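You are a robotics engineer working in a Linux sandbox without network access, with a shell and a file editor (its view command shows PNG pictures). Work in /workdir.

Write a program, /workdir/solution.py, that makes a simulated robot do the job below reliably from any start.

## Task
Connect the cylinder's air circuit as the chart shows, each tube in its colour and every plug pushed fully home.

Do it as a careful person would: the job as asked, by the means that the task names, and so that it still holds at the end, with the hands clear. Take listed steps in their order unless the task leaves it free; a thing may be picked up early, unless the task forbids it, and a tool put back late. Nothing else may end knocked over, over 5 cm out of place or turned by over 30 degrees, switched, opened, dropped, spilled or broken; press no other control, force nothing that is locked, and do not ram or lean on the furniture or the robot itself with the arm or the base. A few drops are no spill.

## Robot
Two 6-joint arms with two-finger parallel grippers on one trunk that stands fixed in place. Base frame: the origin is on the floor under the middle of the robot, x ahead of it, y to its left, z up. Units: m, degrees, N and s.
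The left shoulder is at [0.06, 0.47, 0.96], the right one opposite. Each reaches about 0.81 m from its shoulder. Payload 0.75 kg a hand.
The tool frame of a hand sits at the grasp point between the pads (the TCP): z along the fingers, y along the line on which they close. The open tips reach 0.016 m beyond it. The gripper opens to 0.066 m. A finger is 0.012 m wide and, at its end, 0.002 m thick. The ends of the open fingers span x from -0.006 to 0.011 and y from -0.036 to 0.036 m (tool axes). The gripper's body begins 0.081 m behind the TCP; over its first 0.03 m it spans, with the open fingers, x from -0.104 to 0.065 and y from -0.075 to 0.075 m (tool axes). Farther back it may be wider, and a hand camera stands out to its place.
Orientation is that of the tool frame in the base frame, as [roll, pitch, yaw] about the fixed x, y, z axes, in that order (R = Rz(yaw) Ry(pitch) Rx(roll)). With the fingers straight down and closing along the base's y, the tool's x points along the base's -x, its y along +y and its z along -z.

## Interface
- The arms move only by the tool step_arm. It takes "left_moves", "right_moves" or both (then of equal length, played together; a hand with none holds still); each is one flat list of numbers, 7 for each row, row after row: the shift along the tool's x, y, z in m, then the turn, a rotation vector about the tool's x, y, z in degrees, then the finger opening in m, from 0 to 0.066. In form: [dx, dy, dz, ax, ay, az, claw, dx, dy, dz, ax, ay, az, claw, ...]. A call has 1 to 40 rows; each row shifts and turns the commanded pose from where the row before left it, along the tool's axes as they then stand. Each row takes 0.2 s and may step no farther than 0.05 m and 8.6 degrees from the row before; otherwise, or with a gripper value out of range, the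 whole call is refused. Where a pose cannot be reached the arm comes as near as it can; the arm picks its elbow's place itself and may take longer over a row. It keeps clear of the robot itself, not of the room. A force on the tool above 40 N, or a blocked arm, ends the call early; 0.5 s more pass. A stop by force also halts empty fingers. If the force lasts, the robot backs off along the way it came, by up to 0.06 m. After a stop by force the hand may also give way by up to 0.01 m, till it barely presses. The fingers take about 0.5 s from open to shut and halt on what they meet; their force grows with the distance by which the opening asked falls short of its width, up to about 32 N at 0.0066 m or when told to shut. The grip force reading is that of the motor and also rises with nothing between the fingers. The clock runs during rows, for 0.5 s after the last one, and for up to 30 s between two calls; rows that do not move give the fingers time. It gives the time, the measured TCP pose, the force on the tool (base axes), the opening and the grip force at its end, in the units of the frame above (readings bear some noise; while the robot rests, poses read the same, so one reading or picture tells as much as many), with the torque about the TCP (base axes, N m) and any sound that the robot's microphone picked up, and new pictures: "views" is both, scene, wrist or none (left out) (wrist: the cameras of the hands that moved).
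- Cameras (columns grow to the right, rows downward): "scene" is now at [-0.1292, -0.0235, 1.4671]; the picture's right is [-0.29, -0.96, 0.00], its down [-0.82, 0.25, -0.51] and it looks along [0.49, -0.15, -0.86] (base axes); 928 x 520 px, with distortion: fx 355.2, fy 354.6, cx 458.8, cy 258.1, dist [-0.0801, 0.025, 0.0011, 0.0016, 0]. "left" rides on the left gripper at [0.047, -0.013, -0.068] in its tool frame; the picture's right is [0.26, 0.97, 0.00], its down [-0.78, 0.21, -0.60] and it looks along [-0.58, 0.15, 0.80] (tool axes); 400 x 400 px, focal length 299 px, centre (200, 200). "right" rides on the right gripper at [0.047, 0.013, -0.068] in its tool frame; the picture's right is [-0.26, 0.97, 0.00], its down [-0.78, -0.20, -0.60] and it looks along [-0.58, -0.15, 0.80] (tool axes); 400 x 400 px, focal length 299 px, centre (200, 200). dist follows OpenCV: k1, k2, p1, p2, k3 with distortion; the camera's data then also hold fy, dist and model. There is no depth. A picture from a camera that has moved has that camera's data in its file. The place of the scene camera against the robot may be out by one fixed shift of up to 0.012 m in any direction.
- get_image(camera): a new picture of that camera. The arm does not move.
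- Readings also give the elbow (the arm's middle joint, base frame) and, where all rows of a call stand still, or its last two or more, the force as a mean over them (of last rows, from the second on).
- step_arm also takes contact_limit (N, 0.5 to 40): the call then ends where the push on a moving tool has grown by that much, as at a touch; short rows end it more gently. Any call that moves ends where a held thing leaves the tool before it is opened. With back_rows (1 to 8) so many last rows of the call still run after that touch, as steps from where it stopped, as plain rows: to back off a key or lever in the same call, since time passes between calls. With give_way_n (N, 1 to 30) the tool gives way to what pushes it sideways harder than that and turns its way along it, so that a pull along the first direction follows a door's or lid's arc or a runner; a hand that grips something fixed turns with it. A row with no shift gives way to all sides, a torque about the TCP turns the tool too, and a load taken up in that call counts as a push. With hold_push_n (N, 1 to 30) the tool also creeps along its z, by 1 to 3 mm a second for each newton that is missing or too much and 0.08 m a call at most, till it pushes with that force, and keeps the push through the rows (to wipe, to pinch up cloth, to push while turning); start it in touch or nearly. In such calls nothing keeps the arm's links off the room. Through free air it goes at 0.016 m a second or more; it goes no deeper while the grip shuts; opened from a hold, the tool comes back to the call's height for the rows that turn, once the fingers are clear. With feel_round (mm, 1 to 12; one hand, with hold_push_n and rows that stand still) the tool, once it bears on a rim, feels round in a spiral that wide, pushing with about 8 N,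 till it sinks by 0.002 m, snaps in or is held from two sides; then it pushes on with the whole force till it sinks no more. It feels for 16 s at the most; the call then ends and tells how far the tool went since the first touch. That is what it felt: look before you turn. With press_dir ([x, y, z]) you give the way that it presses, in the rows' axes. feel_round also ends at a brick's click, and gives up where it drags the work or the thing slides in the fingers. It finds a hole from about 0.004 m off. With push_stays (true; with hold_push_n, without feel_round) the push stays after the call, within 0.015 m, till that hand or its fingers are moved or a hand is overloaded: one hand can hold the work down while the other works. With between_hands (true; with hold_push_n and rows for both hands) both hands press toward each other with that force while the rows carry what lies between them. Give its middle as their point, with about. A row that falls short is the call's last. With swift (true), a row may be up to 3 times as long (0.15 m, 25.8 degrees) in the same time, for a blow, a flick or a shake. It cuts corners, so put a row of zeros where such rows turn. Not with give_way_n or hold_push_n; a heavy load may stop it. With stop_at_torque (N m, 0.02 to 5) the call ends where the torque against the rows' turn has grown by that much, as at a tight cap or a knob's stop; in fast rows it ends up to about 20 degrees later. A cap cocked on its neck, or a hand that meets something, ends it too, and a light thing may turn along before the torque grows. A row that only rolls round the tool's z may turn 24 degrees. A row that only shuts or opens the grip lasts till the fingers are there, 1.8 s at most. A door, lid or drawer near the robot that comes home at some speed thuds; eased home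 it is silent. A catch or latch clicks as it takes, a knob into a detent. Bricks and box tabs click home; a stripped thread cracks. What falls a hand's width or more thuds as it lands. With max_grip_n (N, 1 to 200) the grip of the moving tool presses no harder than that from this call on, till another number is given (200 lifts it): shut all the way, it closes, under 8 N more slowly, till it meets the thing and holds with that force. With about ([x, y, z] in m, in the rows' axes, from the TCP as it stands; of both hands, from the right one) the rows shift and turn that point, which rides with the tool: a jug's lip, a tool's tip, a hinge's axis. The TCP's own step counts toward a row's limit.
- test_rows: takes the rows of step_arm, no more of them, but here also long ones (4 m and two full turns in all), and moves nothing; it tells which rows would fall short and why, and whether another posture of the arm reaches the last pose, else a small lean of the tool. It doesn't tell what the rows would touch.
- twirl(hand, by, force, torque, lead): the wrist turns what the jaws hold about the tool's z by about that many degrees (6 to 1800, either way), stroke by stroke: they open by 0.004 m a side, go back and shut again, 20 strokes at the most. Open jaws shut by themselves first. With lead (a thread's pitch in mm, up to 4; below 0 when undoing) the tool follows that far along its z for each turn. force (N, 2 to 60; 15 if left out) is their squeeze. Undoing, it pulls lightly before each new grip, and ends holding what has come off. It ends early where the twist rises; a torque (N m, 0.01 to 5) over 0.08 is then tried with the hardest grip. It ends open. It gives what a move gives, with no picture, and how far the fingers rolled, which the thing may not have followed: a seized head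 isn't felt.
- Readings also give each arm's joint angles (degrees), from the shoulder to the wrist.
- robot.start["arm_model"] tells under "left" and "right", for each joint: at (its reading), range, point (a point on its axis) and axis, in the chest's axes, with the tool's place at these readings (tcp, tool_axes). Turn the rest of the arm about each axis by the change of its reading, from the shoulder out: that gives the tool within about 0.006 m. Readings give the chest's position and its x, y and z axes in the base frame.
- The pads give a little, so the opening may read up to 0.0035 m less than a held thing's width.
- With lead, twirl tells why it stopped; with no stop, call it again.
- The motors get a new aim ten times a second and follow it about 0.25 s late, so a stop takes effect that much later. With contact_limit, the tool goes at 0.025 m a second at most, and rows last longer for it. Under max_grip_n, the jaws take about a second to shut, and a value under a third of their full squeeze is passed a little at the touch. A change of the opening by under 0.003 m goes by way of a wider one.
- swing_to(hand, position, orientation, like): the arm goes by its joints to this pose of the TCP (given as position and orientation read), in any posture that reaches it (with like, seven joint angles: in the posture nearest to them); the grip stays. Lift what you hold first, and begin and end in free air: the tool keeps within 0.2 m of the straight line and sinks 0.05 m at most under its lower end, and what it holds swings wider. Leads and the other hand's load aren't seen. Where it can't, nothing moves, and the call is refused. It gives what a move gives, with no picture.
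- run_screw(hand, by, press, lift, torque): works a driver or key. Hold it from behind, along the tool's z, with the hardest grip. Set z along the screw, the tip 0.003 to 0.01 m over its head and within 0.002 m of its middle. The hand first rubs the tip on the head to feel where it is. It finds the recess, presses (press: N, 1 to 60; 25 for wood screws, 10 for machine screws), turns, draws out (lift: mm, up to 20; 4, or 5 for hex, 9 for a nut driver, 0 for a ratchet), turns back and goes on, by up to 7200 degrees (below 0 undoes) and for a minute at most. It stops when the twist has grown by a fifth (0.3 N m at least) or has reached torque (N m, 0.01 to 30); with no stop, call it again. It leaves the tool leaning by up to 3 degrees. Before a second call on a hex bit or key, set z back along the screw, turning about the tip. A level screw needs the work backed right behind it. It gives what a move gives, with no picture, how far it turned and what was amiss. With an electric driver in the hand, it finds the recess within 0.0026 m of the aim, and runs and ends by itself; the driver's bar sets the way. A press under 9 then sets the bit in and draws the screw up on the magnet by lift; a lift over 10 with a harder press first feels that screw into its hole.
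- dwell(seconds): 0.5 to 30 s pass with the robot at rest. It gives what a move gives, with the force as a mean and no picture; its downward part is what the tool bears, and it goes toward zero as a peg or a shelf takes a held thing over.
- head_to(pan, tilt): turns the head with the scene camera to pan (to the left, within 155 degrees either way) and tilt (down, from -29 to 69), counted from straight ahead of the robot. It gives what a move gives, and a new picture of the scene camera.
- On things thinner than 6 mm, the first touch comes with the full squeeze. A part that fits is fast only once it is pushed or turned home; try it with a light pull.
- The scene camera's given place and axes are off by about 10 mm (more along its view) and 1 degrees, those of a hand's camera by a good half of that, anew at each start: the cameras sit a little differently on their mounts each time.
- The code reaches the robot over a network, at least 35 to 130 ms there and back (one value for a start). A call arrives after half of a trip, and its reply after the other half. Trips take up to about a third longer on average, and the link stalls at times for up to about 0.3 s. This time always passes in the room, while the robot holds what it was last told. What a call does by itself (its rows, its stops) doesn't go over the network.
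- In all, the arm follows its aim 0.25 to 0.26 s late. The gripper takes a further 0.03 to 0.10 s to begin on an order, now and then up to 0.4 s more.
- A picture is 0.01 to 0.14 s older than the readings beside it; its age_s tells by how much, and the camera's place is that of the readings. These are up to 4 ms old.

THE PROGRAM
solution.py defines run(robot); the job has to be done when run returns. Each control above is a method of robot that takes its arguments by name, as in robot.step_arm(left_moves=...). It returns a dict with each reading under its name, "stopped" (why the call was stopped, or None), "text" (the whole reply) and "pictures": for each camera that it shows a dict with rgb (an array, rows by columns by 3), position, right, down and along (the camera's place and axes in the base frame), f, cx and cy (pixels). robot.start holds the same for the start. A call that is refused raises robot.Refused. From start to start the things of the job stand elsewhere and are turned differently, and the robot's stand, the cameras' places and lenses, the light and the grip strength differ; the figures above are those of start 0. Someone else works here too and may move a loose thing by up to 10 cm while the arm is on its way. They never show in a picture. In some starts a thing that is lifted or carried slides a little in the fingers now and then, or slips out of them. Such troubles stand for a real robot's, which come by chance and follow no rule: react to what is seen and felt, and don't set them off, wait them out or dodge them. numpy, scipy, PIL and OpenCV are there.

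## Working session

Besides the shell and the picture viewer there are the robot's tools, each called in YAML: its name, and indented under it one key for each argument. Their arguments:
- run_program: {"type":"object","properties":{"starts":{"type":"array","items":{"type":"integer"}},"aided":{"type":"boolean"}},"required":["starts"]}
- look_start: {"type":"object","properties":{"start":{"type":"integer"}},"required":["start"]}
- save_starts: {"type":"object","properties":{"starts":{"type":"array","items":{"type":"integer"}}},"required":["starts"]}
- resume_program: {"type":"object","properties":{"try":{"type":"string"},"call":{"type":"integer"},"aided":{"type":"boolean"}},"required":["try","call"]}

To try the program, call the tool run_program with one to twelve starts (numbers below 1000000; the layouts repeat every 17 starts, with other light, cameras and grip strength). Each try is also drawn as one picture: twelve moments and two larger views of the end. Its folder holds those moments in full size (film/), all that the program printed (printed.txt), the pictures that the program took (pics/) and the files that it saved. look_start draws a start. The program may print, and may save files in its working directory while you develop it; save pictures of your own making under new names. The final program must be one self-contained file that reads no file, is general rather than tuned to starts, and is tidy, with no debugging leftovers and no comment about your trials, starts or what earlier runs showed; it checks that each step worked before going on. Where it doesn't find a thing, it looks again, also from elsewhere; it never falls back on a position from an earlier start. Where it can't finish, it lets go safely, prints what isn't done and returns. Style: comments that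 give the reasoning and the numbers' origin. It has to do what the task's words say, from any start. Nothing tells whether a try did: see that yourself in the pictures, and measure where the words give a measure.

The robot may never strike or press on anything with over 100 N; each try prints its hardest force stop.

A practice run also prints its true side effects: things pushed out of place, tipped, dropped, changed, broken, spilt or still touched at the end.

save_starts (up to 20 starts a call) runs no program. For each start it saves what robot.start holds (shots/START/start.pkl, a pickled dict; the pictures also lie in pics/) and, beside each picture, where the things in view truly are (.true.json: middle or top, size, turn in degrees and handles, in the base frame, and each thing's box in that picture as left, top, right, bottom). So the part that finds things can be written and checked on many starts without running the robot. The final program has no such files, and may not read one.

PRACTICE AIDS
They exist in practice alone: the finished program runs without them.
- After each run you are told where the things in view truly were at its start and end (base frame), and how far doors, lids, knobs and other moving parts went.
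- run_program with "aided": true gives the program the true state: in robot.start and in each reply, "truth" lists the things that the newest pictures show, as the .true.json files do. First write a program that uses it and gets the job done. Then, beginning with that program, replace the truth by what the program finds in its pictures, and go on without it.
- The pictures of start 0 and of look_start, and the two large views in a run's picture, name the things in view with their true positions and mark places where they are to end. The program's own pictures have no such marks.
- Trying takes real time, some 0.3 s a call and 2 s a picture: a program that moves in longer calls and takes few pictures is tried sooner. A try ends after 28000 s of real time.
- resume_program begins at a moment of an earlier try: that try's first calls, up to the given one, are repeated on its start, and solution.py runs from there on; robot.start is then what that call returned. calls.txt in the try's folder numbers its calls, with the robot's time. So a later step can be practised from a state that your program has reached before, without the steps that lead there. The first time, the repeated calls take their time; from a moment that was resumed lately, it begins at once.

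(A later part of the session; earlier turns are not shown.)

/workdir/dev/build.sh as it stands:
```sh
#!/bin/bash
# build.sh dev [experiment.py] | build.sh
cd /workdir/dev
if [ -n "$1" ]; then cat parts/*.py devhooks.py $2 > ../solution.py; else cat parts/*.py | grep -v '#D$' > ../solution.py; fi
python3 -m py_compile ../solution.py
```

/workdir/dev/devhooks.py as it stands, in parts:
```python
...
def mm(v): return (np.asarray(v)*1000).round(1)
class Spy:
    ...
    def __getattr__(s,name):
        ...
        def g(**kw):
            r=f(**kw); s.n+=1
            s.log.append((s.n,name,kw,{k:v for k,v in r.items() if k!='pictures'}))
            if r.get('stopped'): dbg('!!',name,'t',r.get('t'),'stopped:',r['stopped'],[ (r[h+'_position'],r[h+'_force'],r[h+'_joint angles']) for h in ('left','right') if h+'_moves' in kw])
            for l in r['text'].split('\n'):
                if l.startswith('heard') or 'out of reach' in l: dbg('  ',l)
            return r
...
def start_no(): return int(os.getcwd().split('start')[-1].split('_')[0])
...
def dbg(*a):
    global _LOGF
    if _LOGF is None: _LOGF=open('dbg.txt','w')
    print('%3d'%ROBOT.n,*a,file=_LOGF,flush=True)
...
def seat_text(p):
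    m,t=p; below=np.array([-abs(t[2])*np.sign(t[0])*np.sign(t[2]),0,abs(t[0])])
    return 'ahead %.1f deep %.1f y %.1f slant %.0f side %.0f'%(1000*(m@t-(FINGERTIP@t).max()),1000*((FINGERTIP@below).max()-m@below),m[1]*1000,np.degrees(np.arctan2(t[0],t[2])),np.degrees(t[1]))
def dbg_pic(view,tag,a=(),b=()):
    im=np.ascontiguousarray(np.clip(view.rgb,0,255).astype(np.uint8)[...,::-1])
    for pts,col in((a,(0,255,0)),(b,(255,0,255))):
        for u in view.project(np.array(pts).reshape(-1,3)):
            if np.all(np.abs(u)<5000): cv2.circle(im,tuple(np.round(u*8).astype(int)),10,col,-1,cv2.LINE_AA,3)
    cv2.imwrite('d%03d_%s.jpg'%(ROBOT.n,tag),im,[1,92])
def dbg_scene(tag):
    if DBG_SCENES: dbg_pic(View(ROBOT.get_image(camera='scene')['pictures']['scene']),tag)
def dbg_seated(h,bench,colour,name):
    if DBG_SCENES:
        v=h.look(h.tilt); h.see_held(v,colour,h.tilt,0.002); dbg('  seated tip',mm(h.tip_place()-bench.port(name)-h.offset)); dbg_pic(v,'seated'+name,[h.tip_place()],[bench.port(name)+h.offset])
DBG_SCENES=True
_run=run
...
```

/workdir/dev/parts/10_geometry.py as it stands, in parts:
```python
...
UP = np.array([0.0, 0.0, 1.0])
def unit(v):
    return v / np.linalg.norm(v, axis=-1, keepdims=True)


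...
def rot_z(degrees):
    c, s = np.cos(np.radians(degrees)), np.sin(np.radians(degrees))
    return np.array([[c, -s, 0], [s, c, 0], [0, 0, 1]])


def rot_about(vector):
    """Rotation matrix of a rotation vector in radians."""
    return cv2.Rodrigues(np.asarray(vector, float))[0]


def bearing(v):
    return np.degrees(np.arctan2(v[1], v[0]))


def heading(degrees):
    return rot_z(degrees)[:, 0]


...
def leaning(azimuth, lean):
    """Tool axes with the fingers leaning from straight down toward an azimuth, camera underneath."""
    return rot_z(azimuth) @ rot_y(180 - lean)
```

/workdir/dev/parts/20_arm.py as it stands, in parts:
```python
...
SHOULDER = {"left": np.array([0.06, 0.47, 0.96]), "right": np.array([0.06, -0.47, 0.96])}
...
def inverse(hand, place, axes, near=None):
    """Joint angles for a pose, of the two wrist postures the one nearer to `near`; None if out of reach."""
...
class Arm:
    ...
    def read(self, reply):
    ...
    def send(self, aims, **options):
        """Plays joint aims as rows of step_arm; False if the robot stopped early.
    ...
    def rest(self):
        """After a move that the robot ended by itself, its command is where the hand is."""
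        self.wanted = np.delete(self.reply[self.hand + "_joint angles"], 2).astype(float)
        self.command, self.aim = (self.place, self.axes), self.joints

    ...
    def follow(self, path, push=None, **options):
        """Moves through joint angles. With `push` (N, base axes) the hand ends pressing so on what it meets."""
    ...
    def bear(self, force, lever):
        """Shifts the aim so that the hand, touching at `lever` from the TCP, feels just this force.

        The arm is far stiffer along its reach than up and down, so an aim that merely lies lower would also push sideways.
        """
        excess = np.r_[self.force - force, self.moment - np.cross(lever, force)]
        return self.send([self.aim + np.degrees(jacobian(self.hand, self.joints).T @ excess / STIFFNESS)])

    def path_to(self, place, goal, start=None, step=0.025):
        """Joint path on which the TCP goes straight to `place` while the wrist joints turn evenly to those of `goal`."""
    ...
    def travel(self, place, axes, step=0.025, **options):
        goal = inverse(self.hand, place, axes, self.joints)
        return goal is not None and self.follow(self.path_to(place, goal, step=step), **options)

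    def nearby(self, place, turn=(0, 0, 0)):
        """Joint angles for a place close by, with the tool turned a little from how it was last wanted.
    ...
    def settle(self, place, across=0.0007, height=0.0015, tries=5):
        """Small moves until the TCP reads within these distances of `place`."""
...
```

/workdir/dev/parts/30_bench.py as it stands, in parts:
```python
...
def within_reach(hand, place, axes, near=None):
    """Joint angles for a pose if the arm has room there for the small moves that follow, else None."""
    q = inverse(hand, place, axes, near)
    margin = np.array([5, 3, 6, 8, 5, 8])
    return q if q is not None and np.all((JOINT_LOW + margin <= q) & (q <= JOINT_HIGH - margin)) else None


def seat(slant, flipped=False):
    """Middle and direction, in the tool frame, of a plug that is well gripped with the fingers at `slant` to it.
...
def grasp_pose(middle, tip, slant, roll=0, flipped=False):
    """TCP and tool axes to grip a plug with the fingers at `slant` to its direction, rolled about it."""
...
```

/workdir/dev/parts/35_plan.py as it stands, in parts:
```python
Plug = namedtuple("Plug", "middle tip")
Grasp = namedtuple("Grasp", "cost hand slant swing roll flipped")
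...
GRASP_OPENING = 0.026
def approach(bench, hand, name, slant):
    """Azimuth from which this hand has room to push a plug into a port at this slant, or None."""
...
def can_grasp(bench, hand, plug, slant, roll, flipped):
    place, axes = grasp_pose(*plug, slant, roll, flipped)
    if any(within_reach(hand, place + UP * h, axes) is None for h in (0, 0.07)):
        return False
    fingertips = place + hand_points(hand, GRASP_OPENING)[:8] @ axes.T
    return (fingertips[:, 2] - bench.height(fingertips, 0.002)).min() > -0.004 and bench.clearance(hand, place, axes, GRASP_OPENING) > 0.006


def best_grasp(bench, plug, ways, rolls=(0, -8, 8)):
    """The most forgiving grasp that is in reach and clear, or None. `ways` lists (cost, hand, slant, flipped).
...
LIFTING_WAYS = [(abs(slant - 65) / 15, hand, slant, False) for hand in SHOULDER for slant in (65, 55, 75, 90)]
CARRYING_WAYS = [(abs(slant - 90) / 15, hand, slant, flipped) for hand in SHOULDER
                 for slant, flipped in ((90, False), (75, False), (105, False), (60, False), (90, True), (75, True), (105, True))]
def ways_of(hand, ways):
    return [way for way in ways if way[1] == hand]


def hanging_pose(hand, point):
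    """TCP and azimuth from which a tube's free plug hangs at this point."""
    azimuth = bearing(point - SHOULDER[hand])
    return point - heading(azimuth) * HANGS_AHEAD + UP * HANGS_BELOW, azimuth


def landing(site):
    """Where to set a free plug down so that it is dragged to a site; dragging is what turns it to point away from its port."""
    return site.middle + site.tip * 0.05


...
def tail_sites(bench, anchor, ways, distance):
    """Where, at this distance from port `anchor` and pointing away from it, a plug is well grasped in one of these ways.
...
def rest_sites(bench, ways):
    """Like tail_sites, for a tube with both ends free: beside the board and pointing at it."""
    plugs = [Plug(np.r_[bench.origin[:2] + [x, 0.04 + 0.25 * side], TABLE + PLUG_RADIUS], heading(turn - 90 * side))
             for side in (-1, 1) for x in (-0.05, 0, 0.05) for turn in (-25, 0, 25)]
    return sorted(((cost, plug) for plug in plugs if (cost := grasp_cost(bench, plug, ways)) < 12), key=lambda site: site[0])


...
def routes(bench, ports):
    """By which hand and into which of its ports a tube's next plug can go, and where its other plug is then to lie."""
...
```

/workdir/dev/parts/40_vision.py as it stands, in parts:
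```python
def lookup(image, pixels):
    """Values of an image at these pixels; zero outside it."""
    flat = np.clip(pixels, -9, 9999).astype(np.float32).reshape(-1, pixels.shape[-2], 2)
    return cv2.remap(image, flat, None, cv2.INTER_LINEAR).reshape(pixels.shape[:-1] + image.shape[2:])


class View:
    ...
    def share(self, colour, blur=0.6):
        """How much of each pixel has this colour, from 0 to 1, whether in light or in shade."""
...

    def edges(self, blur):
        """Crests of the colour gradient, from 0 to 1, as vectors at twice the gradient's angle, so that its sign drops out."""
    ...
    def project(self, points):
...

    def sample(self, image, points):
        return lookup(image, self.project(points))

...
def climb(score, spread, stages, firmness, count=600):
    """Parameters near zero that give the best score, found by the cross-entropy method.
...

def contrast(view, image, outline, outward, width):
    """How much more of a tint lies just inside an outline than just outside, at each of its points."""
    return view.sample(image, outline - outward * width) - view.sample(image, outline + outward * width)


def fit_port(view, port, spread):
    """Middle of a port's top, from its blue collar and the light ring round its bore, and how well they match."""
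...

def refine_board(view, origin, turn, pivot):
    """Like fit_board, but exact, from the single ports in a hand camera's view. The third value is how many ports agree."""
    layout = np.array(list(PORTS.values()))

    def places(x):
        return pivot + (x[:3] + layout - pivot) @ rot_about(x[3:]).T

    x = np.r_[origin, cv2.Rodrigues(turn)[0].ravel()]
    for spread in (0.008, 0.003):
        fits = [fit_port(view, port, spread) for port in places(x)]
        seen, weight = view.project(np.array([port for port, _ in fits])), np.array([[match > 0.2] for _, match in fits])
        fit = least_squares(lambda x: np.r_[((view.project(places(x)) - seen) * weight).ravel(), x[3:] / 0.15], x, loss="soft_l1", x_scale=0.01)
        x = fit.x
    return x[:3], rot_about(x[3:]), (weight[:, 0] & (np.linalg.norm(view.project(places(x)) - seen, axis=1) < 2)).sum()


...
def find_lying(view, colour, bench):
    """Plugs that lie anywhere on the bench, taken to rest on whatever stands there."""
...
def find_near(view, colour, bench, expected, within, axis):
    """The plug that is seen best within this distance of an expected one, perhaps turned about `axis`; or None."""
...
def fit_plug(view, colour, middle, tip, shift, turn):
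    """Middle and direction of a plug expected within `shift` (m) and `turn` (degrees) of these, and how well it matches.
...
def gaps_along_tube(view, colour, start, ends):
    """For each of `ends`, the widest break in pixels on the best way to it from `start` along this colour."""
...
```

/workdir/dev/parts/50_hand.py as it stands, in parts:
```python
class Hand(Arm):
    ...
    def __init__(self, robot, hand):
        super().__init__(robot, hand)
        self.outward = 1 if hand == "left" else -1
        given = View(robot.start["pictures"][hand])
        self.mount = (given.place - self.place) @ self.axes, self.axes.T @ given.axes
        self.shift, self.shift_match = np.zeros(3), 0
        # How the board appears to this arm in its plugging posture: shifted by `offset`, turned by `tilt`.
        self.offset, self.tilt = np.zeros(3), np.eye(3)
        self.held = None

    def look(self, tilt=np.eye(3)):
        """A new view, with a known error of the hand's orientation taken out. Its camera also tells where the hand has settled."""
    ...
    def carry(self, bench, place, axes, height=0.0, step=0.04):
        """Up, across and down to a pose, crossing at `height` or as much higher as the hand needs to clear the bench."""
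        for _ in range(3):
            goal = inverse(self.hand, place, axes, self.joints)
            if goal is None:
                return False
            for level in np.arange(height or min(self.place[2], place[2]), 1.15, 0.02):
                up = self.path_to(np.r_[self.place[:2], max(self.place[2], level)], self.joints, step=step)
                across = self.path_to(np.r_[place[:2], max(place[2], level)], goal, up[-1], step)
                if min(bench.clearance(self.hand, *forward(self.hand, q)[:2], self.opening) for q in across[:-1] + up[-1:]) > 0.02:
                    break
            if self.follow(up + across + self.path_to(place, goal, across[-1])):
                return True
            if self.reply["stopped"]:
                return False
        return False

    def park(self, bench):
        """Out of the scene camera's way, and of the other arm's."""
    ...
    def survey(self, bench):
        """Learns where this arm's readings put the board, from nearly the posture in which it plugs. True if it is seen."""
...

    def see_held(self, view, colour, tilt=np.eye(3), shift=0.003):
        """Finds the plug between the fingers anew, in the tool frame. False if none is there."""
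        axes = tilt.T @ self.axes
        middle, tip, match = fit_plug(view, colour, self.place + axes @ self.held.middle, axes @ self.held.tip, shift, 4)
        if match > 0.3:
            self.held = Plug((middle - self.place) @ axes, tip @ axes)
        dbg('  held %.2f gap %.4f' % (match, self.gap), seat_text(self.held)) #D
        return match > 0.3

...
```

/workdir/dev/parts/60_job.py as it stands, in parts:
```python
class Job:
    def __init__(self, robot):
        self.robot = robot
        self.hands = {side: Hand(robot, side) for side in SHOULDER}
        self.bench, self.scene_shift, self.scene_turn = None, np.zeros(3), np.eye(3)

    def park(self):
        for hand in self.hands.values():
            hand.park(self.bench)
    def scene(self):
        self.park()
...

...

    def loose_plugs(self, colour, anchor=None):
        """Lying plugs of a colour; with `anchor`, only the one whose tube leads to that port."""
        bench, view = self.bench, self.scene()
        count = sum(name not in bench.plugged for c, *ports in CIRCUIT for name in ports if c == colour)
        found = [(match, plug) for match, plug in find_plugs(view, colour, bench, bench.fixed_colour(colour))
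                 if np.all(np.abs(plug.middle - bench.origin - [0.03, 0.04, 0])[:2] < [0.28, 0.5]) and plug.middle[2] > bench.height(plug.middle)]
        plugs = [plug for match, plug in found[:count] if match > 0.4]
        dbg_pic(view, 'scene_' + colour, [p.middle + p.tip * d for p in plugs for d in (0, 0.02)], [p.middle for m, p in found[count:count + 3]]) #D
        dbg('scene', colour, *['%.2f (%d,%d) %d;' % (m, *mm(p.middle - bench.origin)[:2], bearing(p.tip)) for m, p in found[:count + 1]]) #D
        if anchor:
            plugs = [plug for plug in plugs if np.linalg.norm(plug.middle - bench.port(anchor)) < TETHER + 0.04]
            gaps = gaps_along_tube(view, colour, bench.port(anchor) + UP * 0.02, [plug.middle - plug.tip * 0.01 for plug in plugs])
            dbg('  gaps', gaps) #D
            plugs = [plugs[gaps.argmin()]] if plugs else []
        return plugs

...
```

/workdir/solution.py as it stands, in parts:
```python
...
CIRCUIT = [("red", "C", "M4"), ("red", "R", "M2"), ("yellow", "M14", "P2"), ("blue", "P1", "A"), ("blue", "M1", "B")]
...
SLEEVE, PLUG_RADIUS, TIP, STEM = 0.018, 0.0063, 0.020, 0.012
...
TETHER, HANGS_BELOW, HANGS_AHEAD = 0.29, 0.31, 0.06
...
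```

```bash
cd /workdir/dev; cat > edit.py <<'E'
def sub(f,a,b):
    f='/workdir/dev/parts/'+f; s=open(f).read(); assert s.count(a)==1,(f,a,s.count(a)); open(f,'w').write(s.replace(a,b))
def between(f,a,b,new):
    f='/workdir/dev/parts/'+f; s=open(f).read(); i=s.index(a); j=len(s) if b is None else s.index(b,i); open(f,'w').write(s[:i]+new+s[j:])
E
python3 - <<'E'
from edit import *
between('40_vision.py','def contrast','def refine_board','''def fit_port(view, port, spread, depth):
    """Middle of a port's top, from its blue collar and the light ring round its bore, and how well they match.

    It is expected within `spread` of `port` across the line of sight, and within `depth` along it.
    """
    around = np.array([heading(a) for a in range(0, 360, 15)])
    ray, side = unit(port - view.place), unit(np.cross(UP, port - view.place))
    sight, reach = np.array([side, np.cross(side, ray), ray]), np.array([spread, spread, depth])
    flanks = np.array([sign * side * 0.0075 - UP * down for sign in (-1, 1) for down in (0.002, 0.004, 0.006)])
    outline = np.r_[around * 0.0075, around * 0.0039, flanks]
    outward = np.r_[around, -around, np.repeat([-side, side], 3, 0)]

    def contrast(image, places, width, used):
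        """How much bluer it is just inside the outline than just outside. The picture's border must not count as an edge."""
        inner, outer = (view.project(places[:, None] + outline[used] + outward[used] * w) for w in (-width, width))
        return ((lookup(image, inner) - lookup(image, outer)) * (view.shows(inner) & view.shows(outer))).mean(1)

    # Collars are 15 mm wide and at least 42 mm apart: first the best place on a grid, then its edges.
    grid = np.stack(np.meshgrid(*[np.linspace(-2, 2, 1 + 2 * int(2 * r / step + 0.5)) * (2 * r > step) for r, step in zip(reach, (0.0008, 0.0008, 0.005))]), -1).reshape(-1, 3)
    grid = grid[np.linalg.norm(grid, axis=1) <= 2]
    rough = contrast(view.share("blue", 1.2), port + grid * reach @ sight, 0.0016, slice(0, None, 2))
    port = port + grid[(rough - 0.02 * (grid**2).sum(1)).argmax()] * reach @ sight
    used = view.shows(view.project(port + outline), 6)
    if used.sum() < 16:
        return port, 0
    tint = cv2.GaussianBlur(view.tint["blue"], (0, 0), 0.6)
    tint /= max(np.percentile(view.sample(tint, port + around * 0.0057), 85), 30)
    port = port + climb(lambda trials, width: contrast(tint, port + trials @ sight, width, used),
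                        np.minimum(reach, [0.002, 0.002, 0.004]), [0.0012] * 5 + [0.0007] * 12, 0.0005) @ sight
    return port, contrast(view.share("blue"), port[None], 0.0012, used)[0]


''')
sub('40_vision.py','fit_port(view, port, spread) for','fit_port(view, port, spread, spread) for')
sub('40_vision.py','''    def sample(self''','''    def shows(self, pixels, margin=0):
        return np.all((margin <= pixels) & (pixels <= np.array(self.light.shape[::-1]) - 1 - margin), -1)

    def sample(self''')

between('50_hand.py','    def see_held',None,'''    def see_held(self, view, colour, tilt=np.eye(3)):
        """Finds the plug between the fingers anew, in the tool frame; it may have slid. False if none is there."""
        axes = tilt.T @ self.axes
        for shift, turn in ((0.002, 4), (0.006, 10)):
            middle, tip, match = fit_plug(view, colour, self.place + axes @ self.held.middle, axes @ self.held.tip, shift, turn)
            dbg('  held %.2f gap %.4f' % (match, self.gap), seat_text(Plug((middle - self.place) @ axes, tip @ axes))) #D
            if match > 0.3:
                self.held = Plug((middle - self.place) @ axes, tip @ axes)
                return True
        dbg_pic(view, 'notheld') #D
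        return False

    def grip(self, colour, grasp, lift):
        """Shuts the fingers, lifts, and checks that they hold the plug. Lets go if they do not."""
        self.opening, self.grasp, self.held = 0.0, grasp, Plug(*seat(grasp.slant, grasp.flipped))
        self.send([self.aim])
        # A sleeve reads 11.5 mm between the pads, a nut 13.5.
        if 0.0102 < self.gap < 0.0145 and self.follow([self.nearby(self.place + UP * lift)]) and self.see_held(self.look(), colour):
            return True
        dbg('  missed, gap', self.gap) #D
        self.let_go()
        return False

    def pick(self, bench, colour, plug, grasp, ways):
        """Takes up a plug that the scene camera has shown. False, with the hand empty, if that fails."""
        def pose(plug):
            return grasp_pose(plug.middle, rot_z(grasp.swing) @ plug.tip, grasp.slant, grasp.roll, grasp.flipped)

        place, axes = pose(plug)
        self.opening = 0.05
        seen = self.carry(bench, place + UP * 0.07, axes, 0.95) and find_near(self.look(), colour, bench, plug, 0.035, UP)
        # The scene camera tells best how far the plug lies from the board, the hand's camera how it is turned.
        grasp = seen and best_grasp(bench, Plug(plug.middle, seen.tip), [way for way in ways_of(self.hand, ways) if way[3] == grasp.flipped])
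        dbg('  grasp', grasp) #D
        if not grasp:
            return False
        self.opening = GRASP_OPENING
        place, axes = pose(seen)
        seen = self.travel(place + UP * 0.02, axes) and find_near(self.look(), colour, bench, seen, 0.015, UP)
        if not seen:
            return False
        place = pose(seen)[0]
        self.settle(place + UP * 0.009, 0.001, 0.003)
        self.follow([self.nearby(place)], push=np.zeros(3))
        if self.place[2] > place[2] + 0.001 and self.force[2] < 8:
            self.follow([self.nearby(place)], push=-2 * UP)
        dbg('  down', mm(self.place - place), self.force) #D
        return self.grip(colour, grasp, 0.025)

    def let_go(self):
        """Opens a little and draws the fingers back along themselves, then up."""
        self.opening, self.held = GRASP_OPENING, None
        self.send([self.aim])
        back = self.place - self.axes[:, 2] * 0.035 + UP * 0.01
        self.follow([self.nearby(back), self.nearby(back + UP * 0.04)])

    def tip_place(self):
        return self.place + self.tilt.T @ self.axes @ (self.held.middle + self.held.tip * TIP)

    def move_tip(self, target):
        """Brings the held plug's tip to a place close by, pointing straight down."""
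        turn = np.cross(self.tilt.T @ self.axes @ self.held.tip, -UP)
        lever = rot_about(turn) @ (self.tip_place() - self.place)
        return self.follow([self.nearby(target - lever, turn)])

    def plugging_axes(self, azimuth):
        return self.tilt @ leaning(azimuth, np.degrees(np.arctan2(self.held.tip[0], self.held.tip[2])))

    def hang(self, bench, point):
        """Lifts the whole tube and brings its free plug to hang at this point."""
        place, azimuth = hanging_pose(self.hand, point)
        done = self.carry(bench, place, self.plugging_axes(azimuth), 1.15)
        self.robot.dwell(seconds=1.5)
        dbg_scene('hang') #D
        return done

    def take_over(self, bench, colour, giver):
        """Takes the free plug of the tube that the other hand holds, in mid-air, and then the whole tube."""
        # Both arms reach this point with ease, and it is above all that stands on the board.
        plug = Plug(np.array([0.33, 0, 0.89]), -UP)
        azimuth = bearing(plug.middle - SHOULDER[self.hand])
        ahead, grasp = heading(azimuth), Grasp(0, self.hand, 53, 0, 0, False)
        if not giver.hang(bench, plug.middle):
            return False
        for short, within in ((0.13, 0.12), (0.04, 0.02), (0, 0.01), (0, 0.008)):
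            axes = leaning(azimuth, grasp.slant + np.degrees(np.arcsin(-plug.tip @ ahead)))
            place = plug.middle - axes @ seat(grasp.slant)[0] - ahead * short
            moved = self.carry(bench, place, axes) if short > 0.1 else self.travel(place, axes, 0.015)
            plug = moved and find_near(self.look(), colour, bench, plug, within, ahead)
            if not plug or plug.tip[2] > -0.7:
                return False
        self.settle(plug.middle - self.axes @ seat(grasp.slant)[0], 0.001, 0.001)
        if not self.grip(colour, grasp, 0.03):
            return False
        # The hands now change heights, so that the plug which is let go already hangs from its tube.
        if not (self.travel(np.r_[(self.place - ahead * 0.08)[:2], 1.17], self.axes)
                and giver.travel(np.r_[giver.place[:2], 0.925], giver.axes)):
            return False
        dbg_scene('seesaw') #D
        giver.let_go()
        giver.park(bench)
        return True

    def lay_tail(self, bench, site, port):
        """Sets the tube's free plug down beyond a site, from where it then trails toward the port."""
        spot = landing(site)
        midway = np.r_[(spot + 0.55 * (port - spot))[:2], 0.96]
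        goal = inverse(self.hand, midway, self.plugging_axes(bearing(midway - SHOULDER[self.hand])), self.joints)
        if goal is None or not self.hang(bench, spot + UP * 0.07):
            return False
        down = self.path_to(self.place - UP * 0.06, self.joints, step=0.015)
        return self.follow(down + self.path_to(midway, goal, down[-1], 0.02))

    def put_down(self, bench, sites, crossing):
        """Lays the held plug down at the best site that its grasp allows, coming from behind so that its tube trails."""
        for _, site in sites:
            if can_grasp(bench, self.hand, site, self.grasp.slant, 0, self.grasp.flipped):
                place, axes = grasp_pose(*site, self.grasp.slant, 0, self.grasp.flipped)
                above = next(point for back in (0.1, 0.05, 0) if within_reach(self.hand, point := place - site.tip * back + UP * (0.07 + back / 2), axes) is not None)
                if self.carry(bench, above, axes, crossing) and self.travel(place + UP * 0.02, axes):
                    self.follow([self.nearby(place + UP * 0.004)])
                    self.let_go()
                    return True
                break
        return False

    def see_port(self, bench, colour, name, spread, depth):
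        """Looks at the held plug and at the port; gives the port's place, or None."""
        view = self.look(self.tilt)
        if not self.see_held(view, colour, self.tilt):
            return None
        port, match = fit_port(view, bench.port(name) + self.offset, spread, depth)
        dbg('  port', name, '%.2f' % match, mm(port - bench.port(name) - self.offset), 'tip', mm(self.tip_place() - port), 'tilt', (mm(self.tilt.T @ self.axes @ self.held.tip)[:2] * 0.057).round(1)) #D
        dbg_pic(view, 'port' + name, [port + heading(a) * 0.0075 for a in range(0, 360, 30)], [self.tip_place()]) #D
        if match < 0.2:
            return None
        self.offset = port - bench.port(name)
        return port

    def insert(self, bench, colour, name, height):
        """Pushes the held plug home into a port and lets go. False, with the plug still held if it is, where that fails."""
        azimuth = approach(bench, self.hand, name, self.grasp.slant)
        if azimuth is None:
            return False
        # From right above, the port lies on the picture's border. So it is measured from behind and
        # beside, where it shows whole next to the plug, and from above only the aim is checked.
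        lookouts = np.array([[-0.035, 0.012 * self.outward, 0.018], [-0.018, 0.013 * self.outward, 0.007], [0, 0, 0.005]]) @ rot_z(azimuth).T
        axes = self.plugging_axes(azimuth)
        lever = self.tilt.T @ axes @ (self.held.middle + self.held.tip * TIP)
        if not self.carry(bench, bench.port(name) + self.offset + lookouts[0] - lever, axes, height):
            return False
        for attempt in range(3):
            port = self.see_port(bench, colour, name, 0.006, 0.008)
            if port is not None and self.move_tip(port + lookouts[1]):
                port = self.see_port(bench, colour, name, 0.002, 0.004)
            if port is not None and self.move_tip(port + lookouts[2]):
                checked = self.see_port(bench, colour, name, 0.0015, 0.0002)
                if self.press_home(bench, colour, name, port if checked is None else checked, azimuth):
                    dbg_seated(self, bench, colour, name) #D
                    self.let_go()
                    return True
            if self.gap < 0.009:
                return False
            self.follow([self.nearby(self.place + UP * 0.015)])
            self.move_tip(bench.port(name) + self.offset + rot_z(25 * (-1) ** attempt) @ lookouts[0])
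        return False

    def feel(self, rows=5, lift=0.0, **options):
        """A call in which the robot guides the hand by force itself."""
        step = (UP * lift / rows @ self.command[1]).tolist()
        self.read(self.robot.step_arm(**{self.hand + "_moves": [*step, 0, 0, 0, self.opening] * rows}, **options))
        self.rest()

    def press_home(self, bench, colour, name, port, azimuth):
        """From just above a port, finds its bore and pushes the plug in. True if it snaps home."""
        lever = self.tip_place() - self.place
        self.settle(port + UP * 0.004 - lever)
        dbg('  settled', mm(self.tip_place() - port)) #D
        self.follow([self.nearby(port - UP * 0.006 - lever)], push=np.zeros(3))
        dbg('  touch', mm(self.tip_place() - port), self.force) #D
        if self.tip_place()[2] > port[2] - 0.003:
            dbg_touch(self, bench, colour, name) #D
            self.feel(hold_push_n=5, feel_round=4, press_dir=(-UP @ self.command[1]).tolist())
            dbg('  felt', mm(self.tip_place() - port), self.force, (self.reply['stopped'] or '')[28:60]) #D
        if np.hypot(*(self.tip_place() - port)[:2]) > 0.0065:
            return False
        methods = ['bear', 'hold'][::1 if (len(bench.plugged) + start_no()) % 2 else -1]
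        for method in methods:
            if method == 'bear':
                for ahead, aside, down in ((0, 0, 10), (0, 0, 15), (0, 0, 20), (-6, 0, 22), (6, 0, 22), (0, 5, 25), (0, -5, 25)):
                    if "snap" not in self.reply["text"]:
                        self.bear(rot_z(azimuth) @ [ahead, aside, down], lever)
                        dbg('  bear', ahead, aside, down, mm(self.tip_place() - port), (self.force @ rot_z(azimuth)).round(1), self.moment) #D
            else:
                for force in (10, 15, 20):
                    if "snap" not in self.reply["text"]:
                        self.feel(6, hold_push_n=force, give_way_n=2, press_dir=(-UP @ self.command[1]).tolist())
                        dbg('  hold', force, mm(self.tip_place() - port), (self.force @ rot_z(azimuth)).round(1), self.moment) #D
        snapped = "snap" in self.reply["text"]
        self.bear(np.zeros(3), lever)
        for force in (6, 10):
            self.bear(-force * UP, lever)
            dbg('  pull', force, mm(self.tip_place() - port), (self.force @ rot_z(azimuth)).round(1)) #D
        self.bear(np.zeros(3), lever)
        self.wanted = self.joints
        return snapped
''')
sub('50_hand.py','        self.held = None\n\n','        self.held, self.grasp = None, None\n\n')

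between('60_job.py','    def loose_plugs',None,'''    def loose_plugs(self, colour, anchor):
        """Lying plugs of a colour; with an `anchor`, only the one whose tube leads to that port."""
        bench, view = self.bench, self.scene()
        count = sum(name not in bench.plugged for c, *ports in CIRCUIT for name in ports if c == colour)
        found = [(match, plug) for match, plug in find_lying(view, colour, bench)
                 if np.all(np.abs(plug.middle - bench.origin - [0.03, 0.04, 0])[:2] < [0.29, 0.55])]
        plugs = [plug for match, plug in found[:count] if match > 0.4]
        dbg_pic(view, 'scene_' + colour, [p.middle + p.tip * d for p in plugs for d in (0, 0.02)], [p.middle for m, p in found[count:count + 3]]) #D
        dbg('scene', colour, *['%.2f (%d,%d) %d;' % (m, *mm(p.middle - bench.origin)[:2], bearing(p.tip)) for m, p in found[:count + 1]]) #D
        if anchor:
            plugs = [plug for plug in plugs if np.linalg.norm(plug.middle - bench.port(anchor)) < TETHER + 0.05]
            gaps = gaps_along_tube(view, colour, bench.port(anchor) + UP * 0.02, [plug.middle - plug.tip * 0.01 for plug in plugs])
            dbg('  gaps', gaps) #D
            plugs = [plugs[gaps.argmin()]] if plugs else []
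        return plugs

    def resting_sites(self, anchor, ways):
        return tail_sites(self.bench, anchor, ways, TETHER - 0.03) if anchor else rest_sites(self.bench, ways)

    def moves(self, plugs, ports, anchor):
        """All that can be done next with one of these plugs: plug it in, hand its tube over, or lay it where it is better grasped."""
        bench, found = self.bench, []
        for route in routes(bench, ports):
            other = "left" if route.hand == "right" else "right"
            sites = self.resting_sites(anchor, route.ways)
            for plug in plugs:
                choices = [("plug in", 0, route.ways)] + [("hand over", 5, ways_of(other, LIFTING_WAYS))] * (not anchor)
                for way in CARRYING_WAYS:
                    cost = next((cost for cost, site in sites if can_grasp(bench, way[1], site, way[2], 0, way[3])), None)
                    choices += [] if cost is None else [("lay down", 9 + cost, [way])]
                for kind, cost, ways in choices:
                    grasp = best_grasp(bench, plug, ways)
                    if grasp:
                        found.append(Move(route.cost + cost + grasp.cost, kind, plug, grasp, ways, route))
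        return found

    def make(self, move, colour, anchor):
        """Carries out a move, and ends with both hands empty."""
        bench, route = self.bench, move.route
        picker, hand = self.hands[move.grasp.hand], self.hands[route.hand]
        going = picker.pick(bench, colour, move.plug, move.grasp, move.ways) and move.kind != "lay down"
        if going and move.kind == "hand over":
            going = hand.take_over(bench, colour, picker)
        if going and route.site:
            going = hand.lay_tail(bench, route.site, bench.port(route.port))
        if going and hand.insert(bench, colour, route.port, 0.88):
            bench.plugged.add(route.port)
        for hand in self.hands.values():
            if hand.held and not (hand.gap > 0.003 and hand.put_down(bench, self.resting_sites(anchor, route.ways), 0.88 if anchor else 1.1)):
                hand.let_go()

    def connect(self, colour, ports):
        tried = []
        for _ in range(8):
            plugged = [name for name in ports if name in self.bench.plugged]
            if len(plugged) == 2:
                return True
            anchor = plugged[0] if plugged else None

            def cost(move):
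                """What was tried at the same place before, and so has failed, gives way to something else."""
                return move.cost + 4 * sum(np.linalg.norm(old.plug.middle - move.plug.middle) < 0.02 and old.kind == move.kind
                                           and old.grasp.hand == move.grasp.hand for old in tried)

            move = min(self.moves(self.loose_plugs(colour, anchor), ports, anchor), key=cost, default=None)
            if move:
                dbg('MOVE', colour, move.kind, move.route.hand, move.route.port, '%.1f' % move.cost, tuple(move.grasp[1:]), mm(move.plug.middle - self.bench.origin), move.route.site and (mm(move.route.site.middle - self.bench.origin)[:2], round(bearing(move.route.site.tip)))) #D
                tried.append(move)
                self.make(move, colour, anchor)
        return False


def run(robot):
    job = Job(robot)
    if not job.survey():
        print("Not done: the board was not found.")
        return
    for colour, *ports in CIRCUIT:
        if not job.connect(colour, ports):
            print("Not done:", colour, "tube between", *ports)
    job.park()
''')
sub('60_job.py','class Job:','Move = namedtuple("Move", "cost kind plug grasp ways route")\n\n\nclass Job:')
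E
python3 - <<'E'
s=open('/workdir/dev/devhooks.py').read()
s=s.replace("DBG_SCENES=True","""def dbg_touch(h,bench,colour,name):
    if DBG_SCENES:
        v=h.look(h.tilt); h.see_held(v,colour,h.tilt); p,m=fit_port(v,bench.port(name)+h.offset,0.002,0.003); t=h.tip_place()
        ray=p-v.place; q=v.place+ray*(t[2]-v.place[2])/ray[2]
        dbg('  at touch: port %.2f'%m,mm(p-bench.port(name)-h.offset),'tip-port',mm(t-p),'tip-port on plane',mm(t-q)); dbg_pic(v,'touch'+name,[p+heading(a)*0.0075 for a in range(0,360,30)],[t])
DBG_SCENES=True""").replace("h.see_held(v,colour,h.tilt,0.002)","h.see_held(v,colour,h.tilt)")
s=s.replace("""if r.get('stopped'): dbg""","""if r.get('stopped') and 'it sank' not in r['stopped']: dbg""")
open('/workdir/dev/devhooks.py','w').write(s)
E
./build.sh dev
```

```text
(no output)
```

run_program:
  starts: [0,7]

```text
start 0: the program crashed; ended at 53 s after 31 calls; force stops 0; side effects: pn red tube4 a is still touched; picture: runs/019_start0/film.png
truly, at the start (base frame, m): blue air tube middle [0.377, 0.332, 0.743]; blue tube plug middle [0.369, 0.221, 0.746], turned 9.0 degrees; blue tube plug middle [0.421, 0.229, 0.746], turned 9.0 degrees; blue air tube middle [0.67, -0.38, 0.743]; blue tube plug middle [0.611, -0.284, 0.746], turned 18.0 degrees; blue tube plug middle [0.66, -0.268, 0.746], turned 18.0 degrees; yellow air tube middle [0.446, -0.365, 0.743]; yellow tube plug middle [0.44, -0.253, 0.746], turned -10.0 degrees; yellow tube plug middle [0.491, -0.263, 0.746], turned -10.0 degrees; red air tube middle [0.687, 0.343, 0.743]; red tube plug middle [0.65, 0.238, 0.746], turned -6.0 degrees; red tube plug middle [0.701, 0.232, 0.746], turned -6.0 degrees; red air tube middle [0.535, 0.359,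 0.743]; red tube plug middle [0.503, 0.252, 0.746], turned -4.0 degrees; red tube plug middle [0.555, 0.249, 0.746], turned -4.0 degrees; hand wheel middle [0.46, 0.885, 0.747], turned -90.0 degrees
truly, at the end (base frame, m): blue air tube middle [0.377, 0.332, 0.743]; blue tube plug middle [0.369, 0.221, 0.746], turned 9.0 degrees; blue tube plug middle [0.421, 0.229, 0.746], turned 9.0 degrees; blue air tube middle [0.67, -0.38, 0.743]; blue tube plug middle [0.611, -0.284, 0.746], turned 18.0 degrees; blue tube plug middle [0.66, -0.268, 0.746], turned 18.0 degrees; yellow air tube middle [0.446, -0.365, 0.743]; yellow tube plug middle [0.44, -0.253, 0.746], turned -10.0 degrees; yellow tube plug middle [0.491, -0.263, 0.746], turned -10.0 degrees; red air tube middle [0.687, 0.343, 0.743]; red tube plug middle [0.65, 0.238, 0.746], turned -6.0 degrees; red tube plug middle [0.701, 0.232, 0.746], turned -6.0 degrees; red air tube middle [0.535, 0.358, 0.749]; red tube plug middle [0.502, 0.251, 0.771], turned -2.0 degrees; red tube plug middle [0.555, 0.249, 0.746], turned -4.0 degrees
Traceback (most recent call last):
  File "solution.py", line 1294, in run
    try: MAIN(ROBOT)
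         ~~~~^^^^^^^
  File "solution.py", line 1227, in run
    if not job.connect(colour, ports):
           ~~~~~~~~~~~^^^^^^^^^^^^^^^
  File "solution.py", line 1217, in connect
    self.make(move, colour, anchor)
    ~~~~~~~~~^^^^^^^^^^^^^^^^^^^^^^
  File "solution.py", line 1191, in make
    going = hand.take_over(bench, colour, picker)
  File "solution.py", line 979, in take_over
    if not giver.hang(bench, plug.middle):
           ~~~~~~~~~~^^^^^^^^^^^^^^^^^^^^
  File "solution.py", line 968, in hang
    done = self.carry(bench, place, self.plugging_axes(azimuth), 1.15)
  File "solution.py", line 864, in carry
    if self.follow(up + across + self.path_to(place, goal, across[-1])):
                   ^^
UnboundLocalError: cannot access local variable 'up' where it is not associated with a value

start 7: the program crashed; ended at 73 s after 38 calls; force stops 0; side effects: pn red tube4 a is still touched; picture: runs/019_start7/film.png
truly, at the start (base frame, m): blue air tube middle [0.328, 0.333, 0.744]; blue tube plug middle [0.272, 0.236, 0.746], turned -13.0 degrees; blue tube plug middle [0.322, 0.222, 0.746], turned -18.0 degrees; blue air tube middle [0.464, -0.399, 0.743]; blue tube plug middle [0.494, -0.291, 0.746], turned -29.0 degrees; blue tube plug middle [0.539, -0.316, 0.746], turned -29.0 degrees; yellow air tube middle [0.352, -0.393, 0.743]; yellow tube plug middle [0.339, -0.282, 0.746], turned -7.0 degrees; yellow tube plug middle [0.391, -0.288, 0.746], turned -7.0 degrees; red air tube middle [0.569, 0.32, 0.743]; red tube plug middle [0.502, 0.23, 0.746], turned -24.0 degrees; red tube plug middle [0.55, 0.21, 0.746], turned -24.0 degrees; red air tube middle [0.341, 0.345, 0.745]; red tube plug middle [0.369, 0.236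, 0.747], turned 21.0 degrees; red tube plug middle [0.415, 0.261, 0.746], turned 28.0 degrees; circuit chart middle [0.727, 0.046, 0.873], turned -87.0 degrees
truly, at the end (base frame, m): blue air tube middle [0.328, 0.333, 0.745]; blue tube plug middle [0.272, 0.235, 0.747], turned -14.0 degrees; blue tube plug middle [0.322, 0.222, 0.747], turned -18.0 degrees; blue air tube middle [0.464, -0.399, 0.743]; blue tube plug middle [0.494, -0.291, 0.746], turned -29.0 degrees; blue tube plug middle [0.539, -0.316, 0.746], turned -29.0 degrees; yellow air tube middle [0.352, -0.393, 0.743]; yellow tube plug middle [0.339, -0.282, 0.746], turned -7.0 degrees; yellow tube plug middle [0.391, -0.288, 0.746], turned -7.0 degrees; red air tube middle [0.569, 0.32, 0.743]; red tube plug middle [0.502, 0.23, 0.746], turned -24.0 degrees; red tube plug middle [0.55, 0.21, 0.746], turned -24.0 degrees; red air tube middle [0.341, 0.344, 0.75]; red tube plug middle [0.364, 0.234, 0.771], turned 23.0 degrees; red tube plug middle [0.415, 0.261, 0.747], turned 26.0 degrees; circuit chart middle [0.727, 0.046, 0.873], turned -87.0 degrees
Traceback (most recent call last):
  File "solution.py", line 1294, in run
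    try: MAIN(ROBOT)
         ~~~~^^^^^^^
  File "solution.py", line 1227, in run
    if not job.connect(colour, ports):
           ~~~~~~~~~~~^^^^^^^^^^^^^^^
  File "solution.py", line 1217, in connect
    self.make(move, colour, anchor)
    ~~~~~~~~~^^^^^^^^^^^^^^^^^^^^^^
  File "solution.py", line 1191, in make
    going = hand.take_over(bench, colour, picker)
  File "solution.py", line 979, in take_over
    if not giver.hang(bench, plug.middle):
           ~~~~~~~~~~^^^^^^^^^^^^^^^^^^^^
  File "solution.py", line 968, in hang
    done = self.carry(bench, place, self.plugging_axes(azimuth), 1.15)
  File "solution.py", line 864, in carry
    if self.follow(up + across + self.path_to(place, goal, across[-1])):
                   ^^
UnboundLocalError: cannot access local variable 'up' where it is not associated with a value
```

```bash
cd /workdir/dev; python3 - <<'E'
from edit import *
sub('50_hand.py','for level in np.arange(height or min(self.place[2], place[2]), 1.15, 0.02):','for level in (height or min(self.place[2], place[2])) + np.arange(0, 0.25, 0.02):')
E
./build.sh dev; python3 -m pyflakes ../solution.py 2>&1 | head
```

```text
python3.13: No module named pyflakes
```

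run_program:
  starts: [0,7]

```text
start 0: the program ran to its end; ended at 799 s after 515 calls; force stops 0; side effects: none; picture: runs/020_start0/film.png
truly, at the start (base frame, m): blue air tube middle [0.377, 0.332, 0.743]; blue tube plug middle [0.369, 0.221, 0.746], turned 9.0 degrees; blue tube plug middle [0.421, 0.229, 0.746], turned 9.0 degrees; blue air tube middle [0.67, -0.38, 0.743]; blue tube plug middle [0.611, -0.284, 0.746], turned 18.0 degrees; blue tube plug middle [0.66, -0.268, 0.746], turned 18.0 degrees; yellow air tube middle [0.446, -0.365, 0.743]; yellow tube plug middle [0.44, -0.253, 0.746], turned -10.0 degrees; yellow tube plug middle [0.491, -0.263, 0.746], turned -10.0 degrees; red air tube middle [0.687, 0.343, 0.743]; red tube plug middle [0.65, 0.238, 0.746], turned -6.0 degrees; red tube plug middle [0.701, 0.232, 0.746], turned -6.0 degrees; red air tube middle [0.535, 0.359, 0.743]; red tube plug middle [0.503, 0.252, 0.746], turned -4.0 degrees; red tube plug middle [0.555, 0.249, 0.746], turned -4.0 degrees; hand wheel middle [0.46, 0.885, 0.747], turned -90.0 degrees
truly, at the end (base frame, m): blue air tube middle [0.515, 0.118, 0.797]; blue tube plug middle [0.531, 0.07, 0.799], turned 176.0 degrees; blue tube plug middle [0.446, 0.09, 0.799], turned -125.0 degrees; blue air tube middle [0.493, -0.076, 0.834]; blue tube plug middle [0.455, -0.138, 0.799], turned 57.0 degrees; blue tube plug middle [0.446, 0.04, 0.799], turned 25.0 degrees; yellow air tube middle [0.502, -0.066, 0.825]; yellow tube plug middle [0.481, -0.074, 0.799], turned 66.0 degrees; yellow tube plug middle [0.53, 0.028, 0.802], turned 99.0 degrees; red air tube middle [0.583, -0.06, 0.804]; red tube plug middle [0.621, -0.005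, 0.799], turned 156.0 degrees; red tube plug middle [0.507, -0.116, 0.799], turned 139.0 degrees; red air tube middle [0.57, -0.158, 0.797]; red tube plug middle [0.507, -0.162, 0.799], turned -97.0 degrees; red tube plug middle [0.621, -0.125, 0.799], turned 44.0 degrees
Not done: yellow tube between M14 P2

start 7: the program ran to its end; ended at 1008 s after 639 calls; force stops 0; side effects: none; picture: runs/020_start7/film.png
truly, at the start (base frame, m): blue air tube middle [0.328, 0.333, 0.744]; blue tube plug middle [0.272, 0.236, 0.746], turned -13.0 degrees; blue tube plug middle [0.322, 0.222, 0.746], turned -18.0 degrees; blue air tube middle [0.464, -0.399, 0.743]; blue tube plug middle [0.494, -0.291, 0.746], turned -29.0 degrees; blue tube plug middle [0.539, -0.316, 0.746], turned -29.0 degrees; yellow air tube middle [0.352, -0.393, 0.743]; yellow tube plug middle [0.339, -0.282, 0.746], turned -7.0 degrees; yellow tube plug middle [0.391, -0.288, 0.746], turned -7.0 degrees; red air tube middle [0.569, 0.32, 0.743]; red tube plug middle [0.502, 0.23, 0.746], turned -24.0 degrees; red tube plug middle [0.55, 0.21, 0.746], turned -24.0 degrees; red air tube middle [0.341, 0.345, 0.745]; red tube plug middle [0.369, 0.236, 0.747], turned 21.0 degrees; red tube plug middle [0.415, 0.261, 0.746], turned 28.0 degrees; circuit chart middle [0.727, 0.046, 0.873], turned -87.0 degrees
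truly, at the end (base frame, m): blue air tube middle [0.423, 0.121, 0.802]; blue tube plug middle [0.431, 0.07, 0.8], turned 168.0 degrees; blue tube plug middle [0.346, 0.09, 0.799], turned -14.0 degrees; blue air tube middle [0.387, -0.063, 0.824]; blue tube plug middle [0.355, -0.138, 0.799], turned 85.0 degrees; blue tube plug middle [0.347, 0.04, 0.8], turned 48.0 degrees; yellow air tube middle [0.442, -0.013, 0.805]; yellow tube plug middle [0.381, -0.074, 0.799], turned 96.0 degrees; yellow tube plug middle [0.431, 0.029, 0.799], turned 11.0 degrees; red air tube middle [0.458, -0.048, 0.8]; red tube plug middle [0.407, -0.116, 0.799], turned -103.0 degrees; red tube plug middle [0.521, -0.005, 0.799], turned -179.0 degrees; red air tube middle [0.454, -0.144, 0.797]; red tube plug middle [0.407, -0.162, 0.799], turned -93.0 degrees; red tube plug middle [0.521, -0.125, 0.799], turned 92.0 degrees
Not done: red tube between C M4
```

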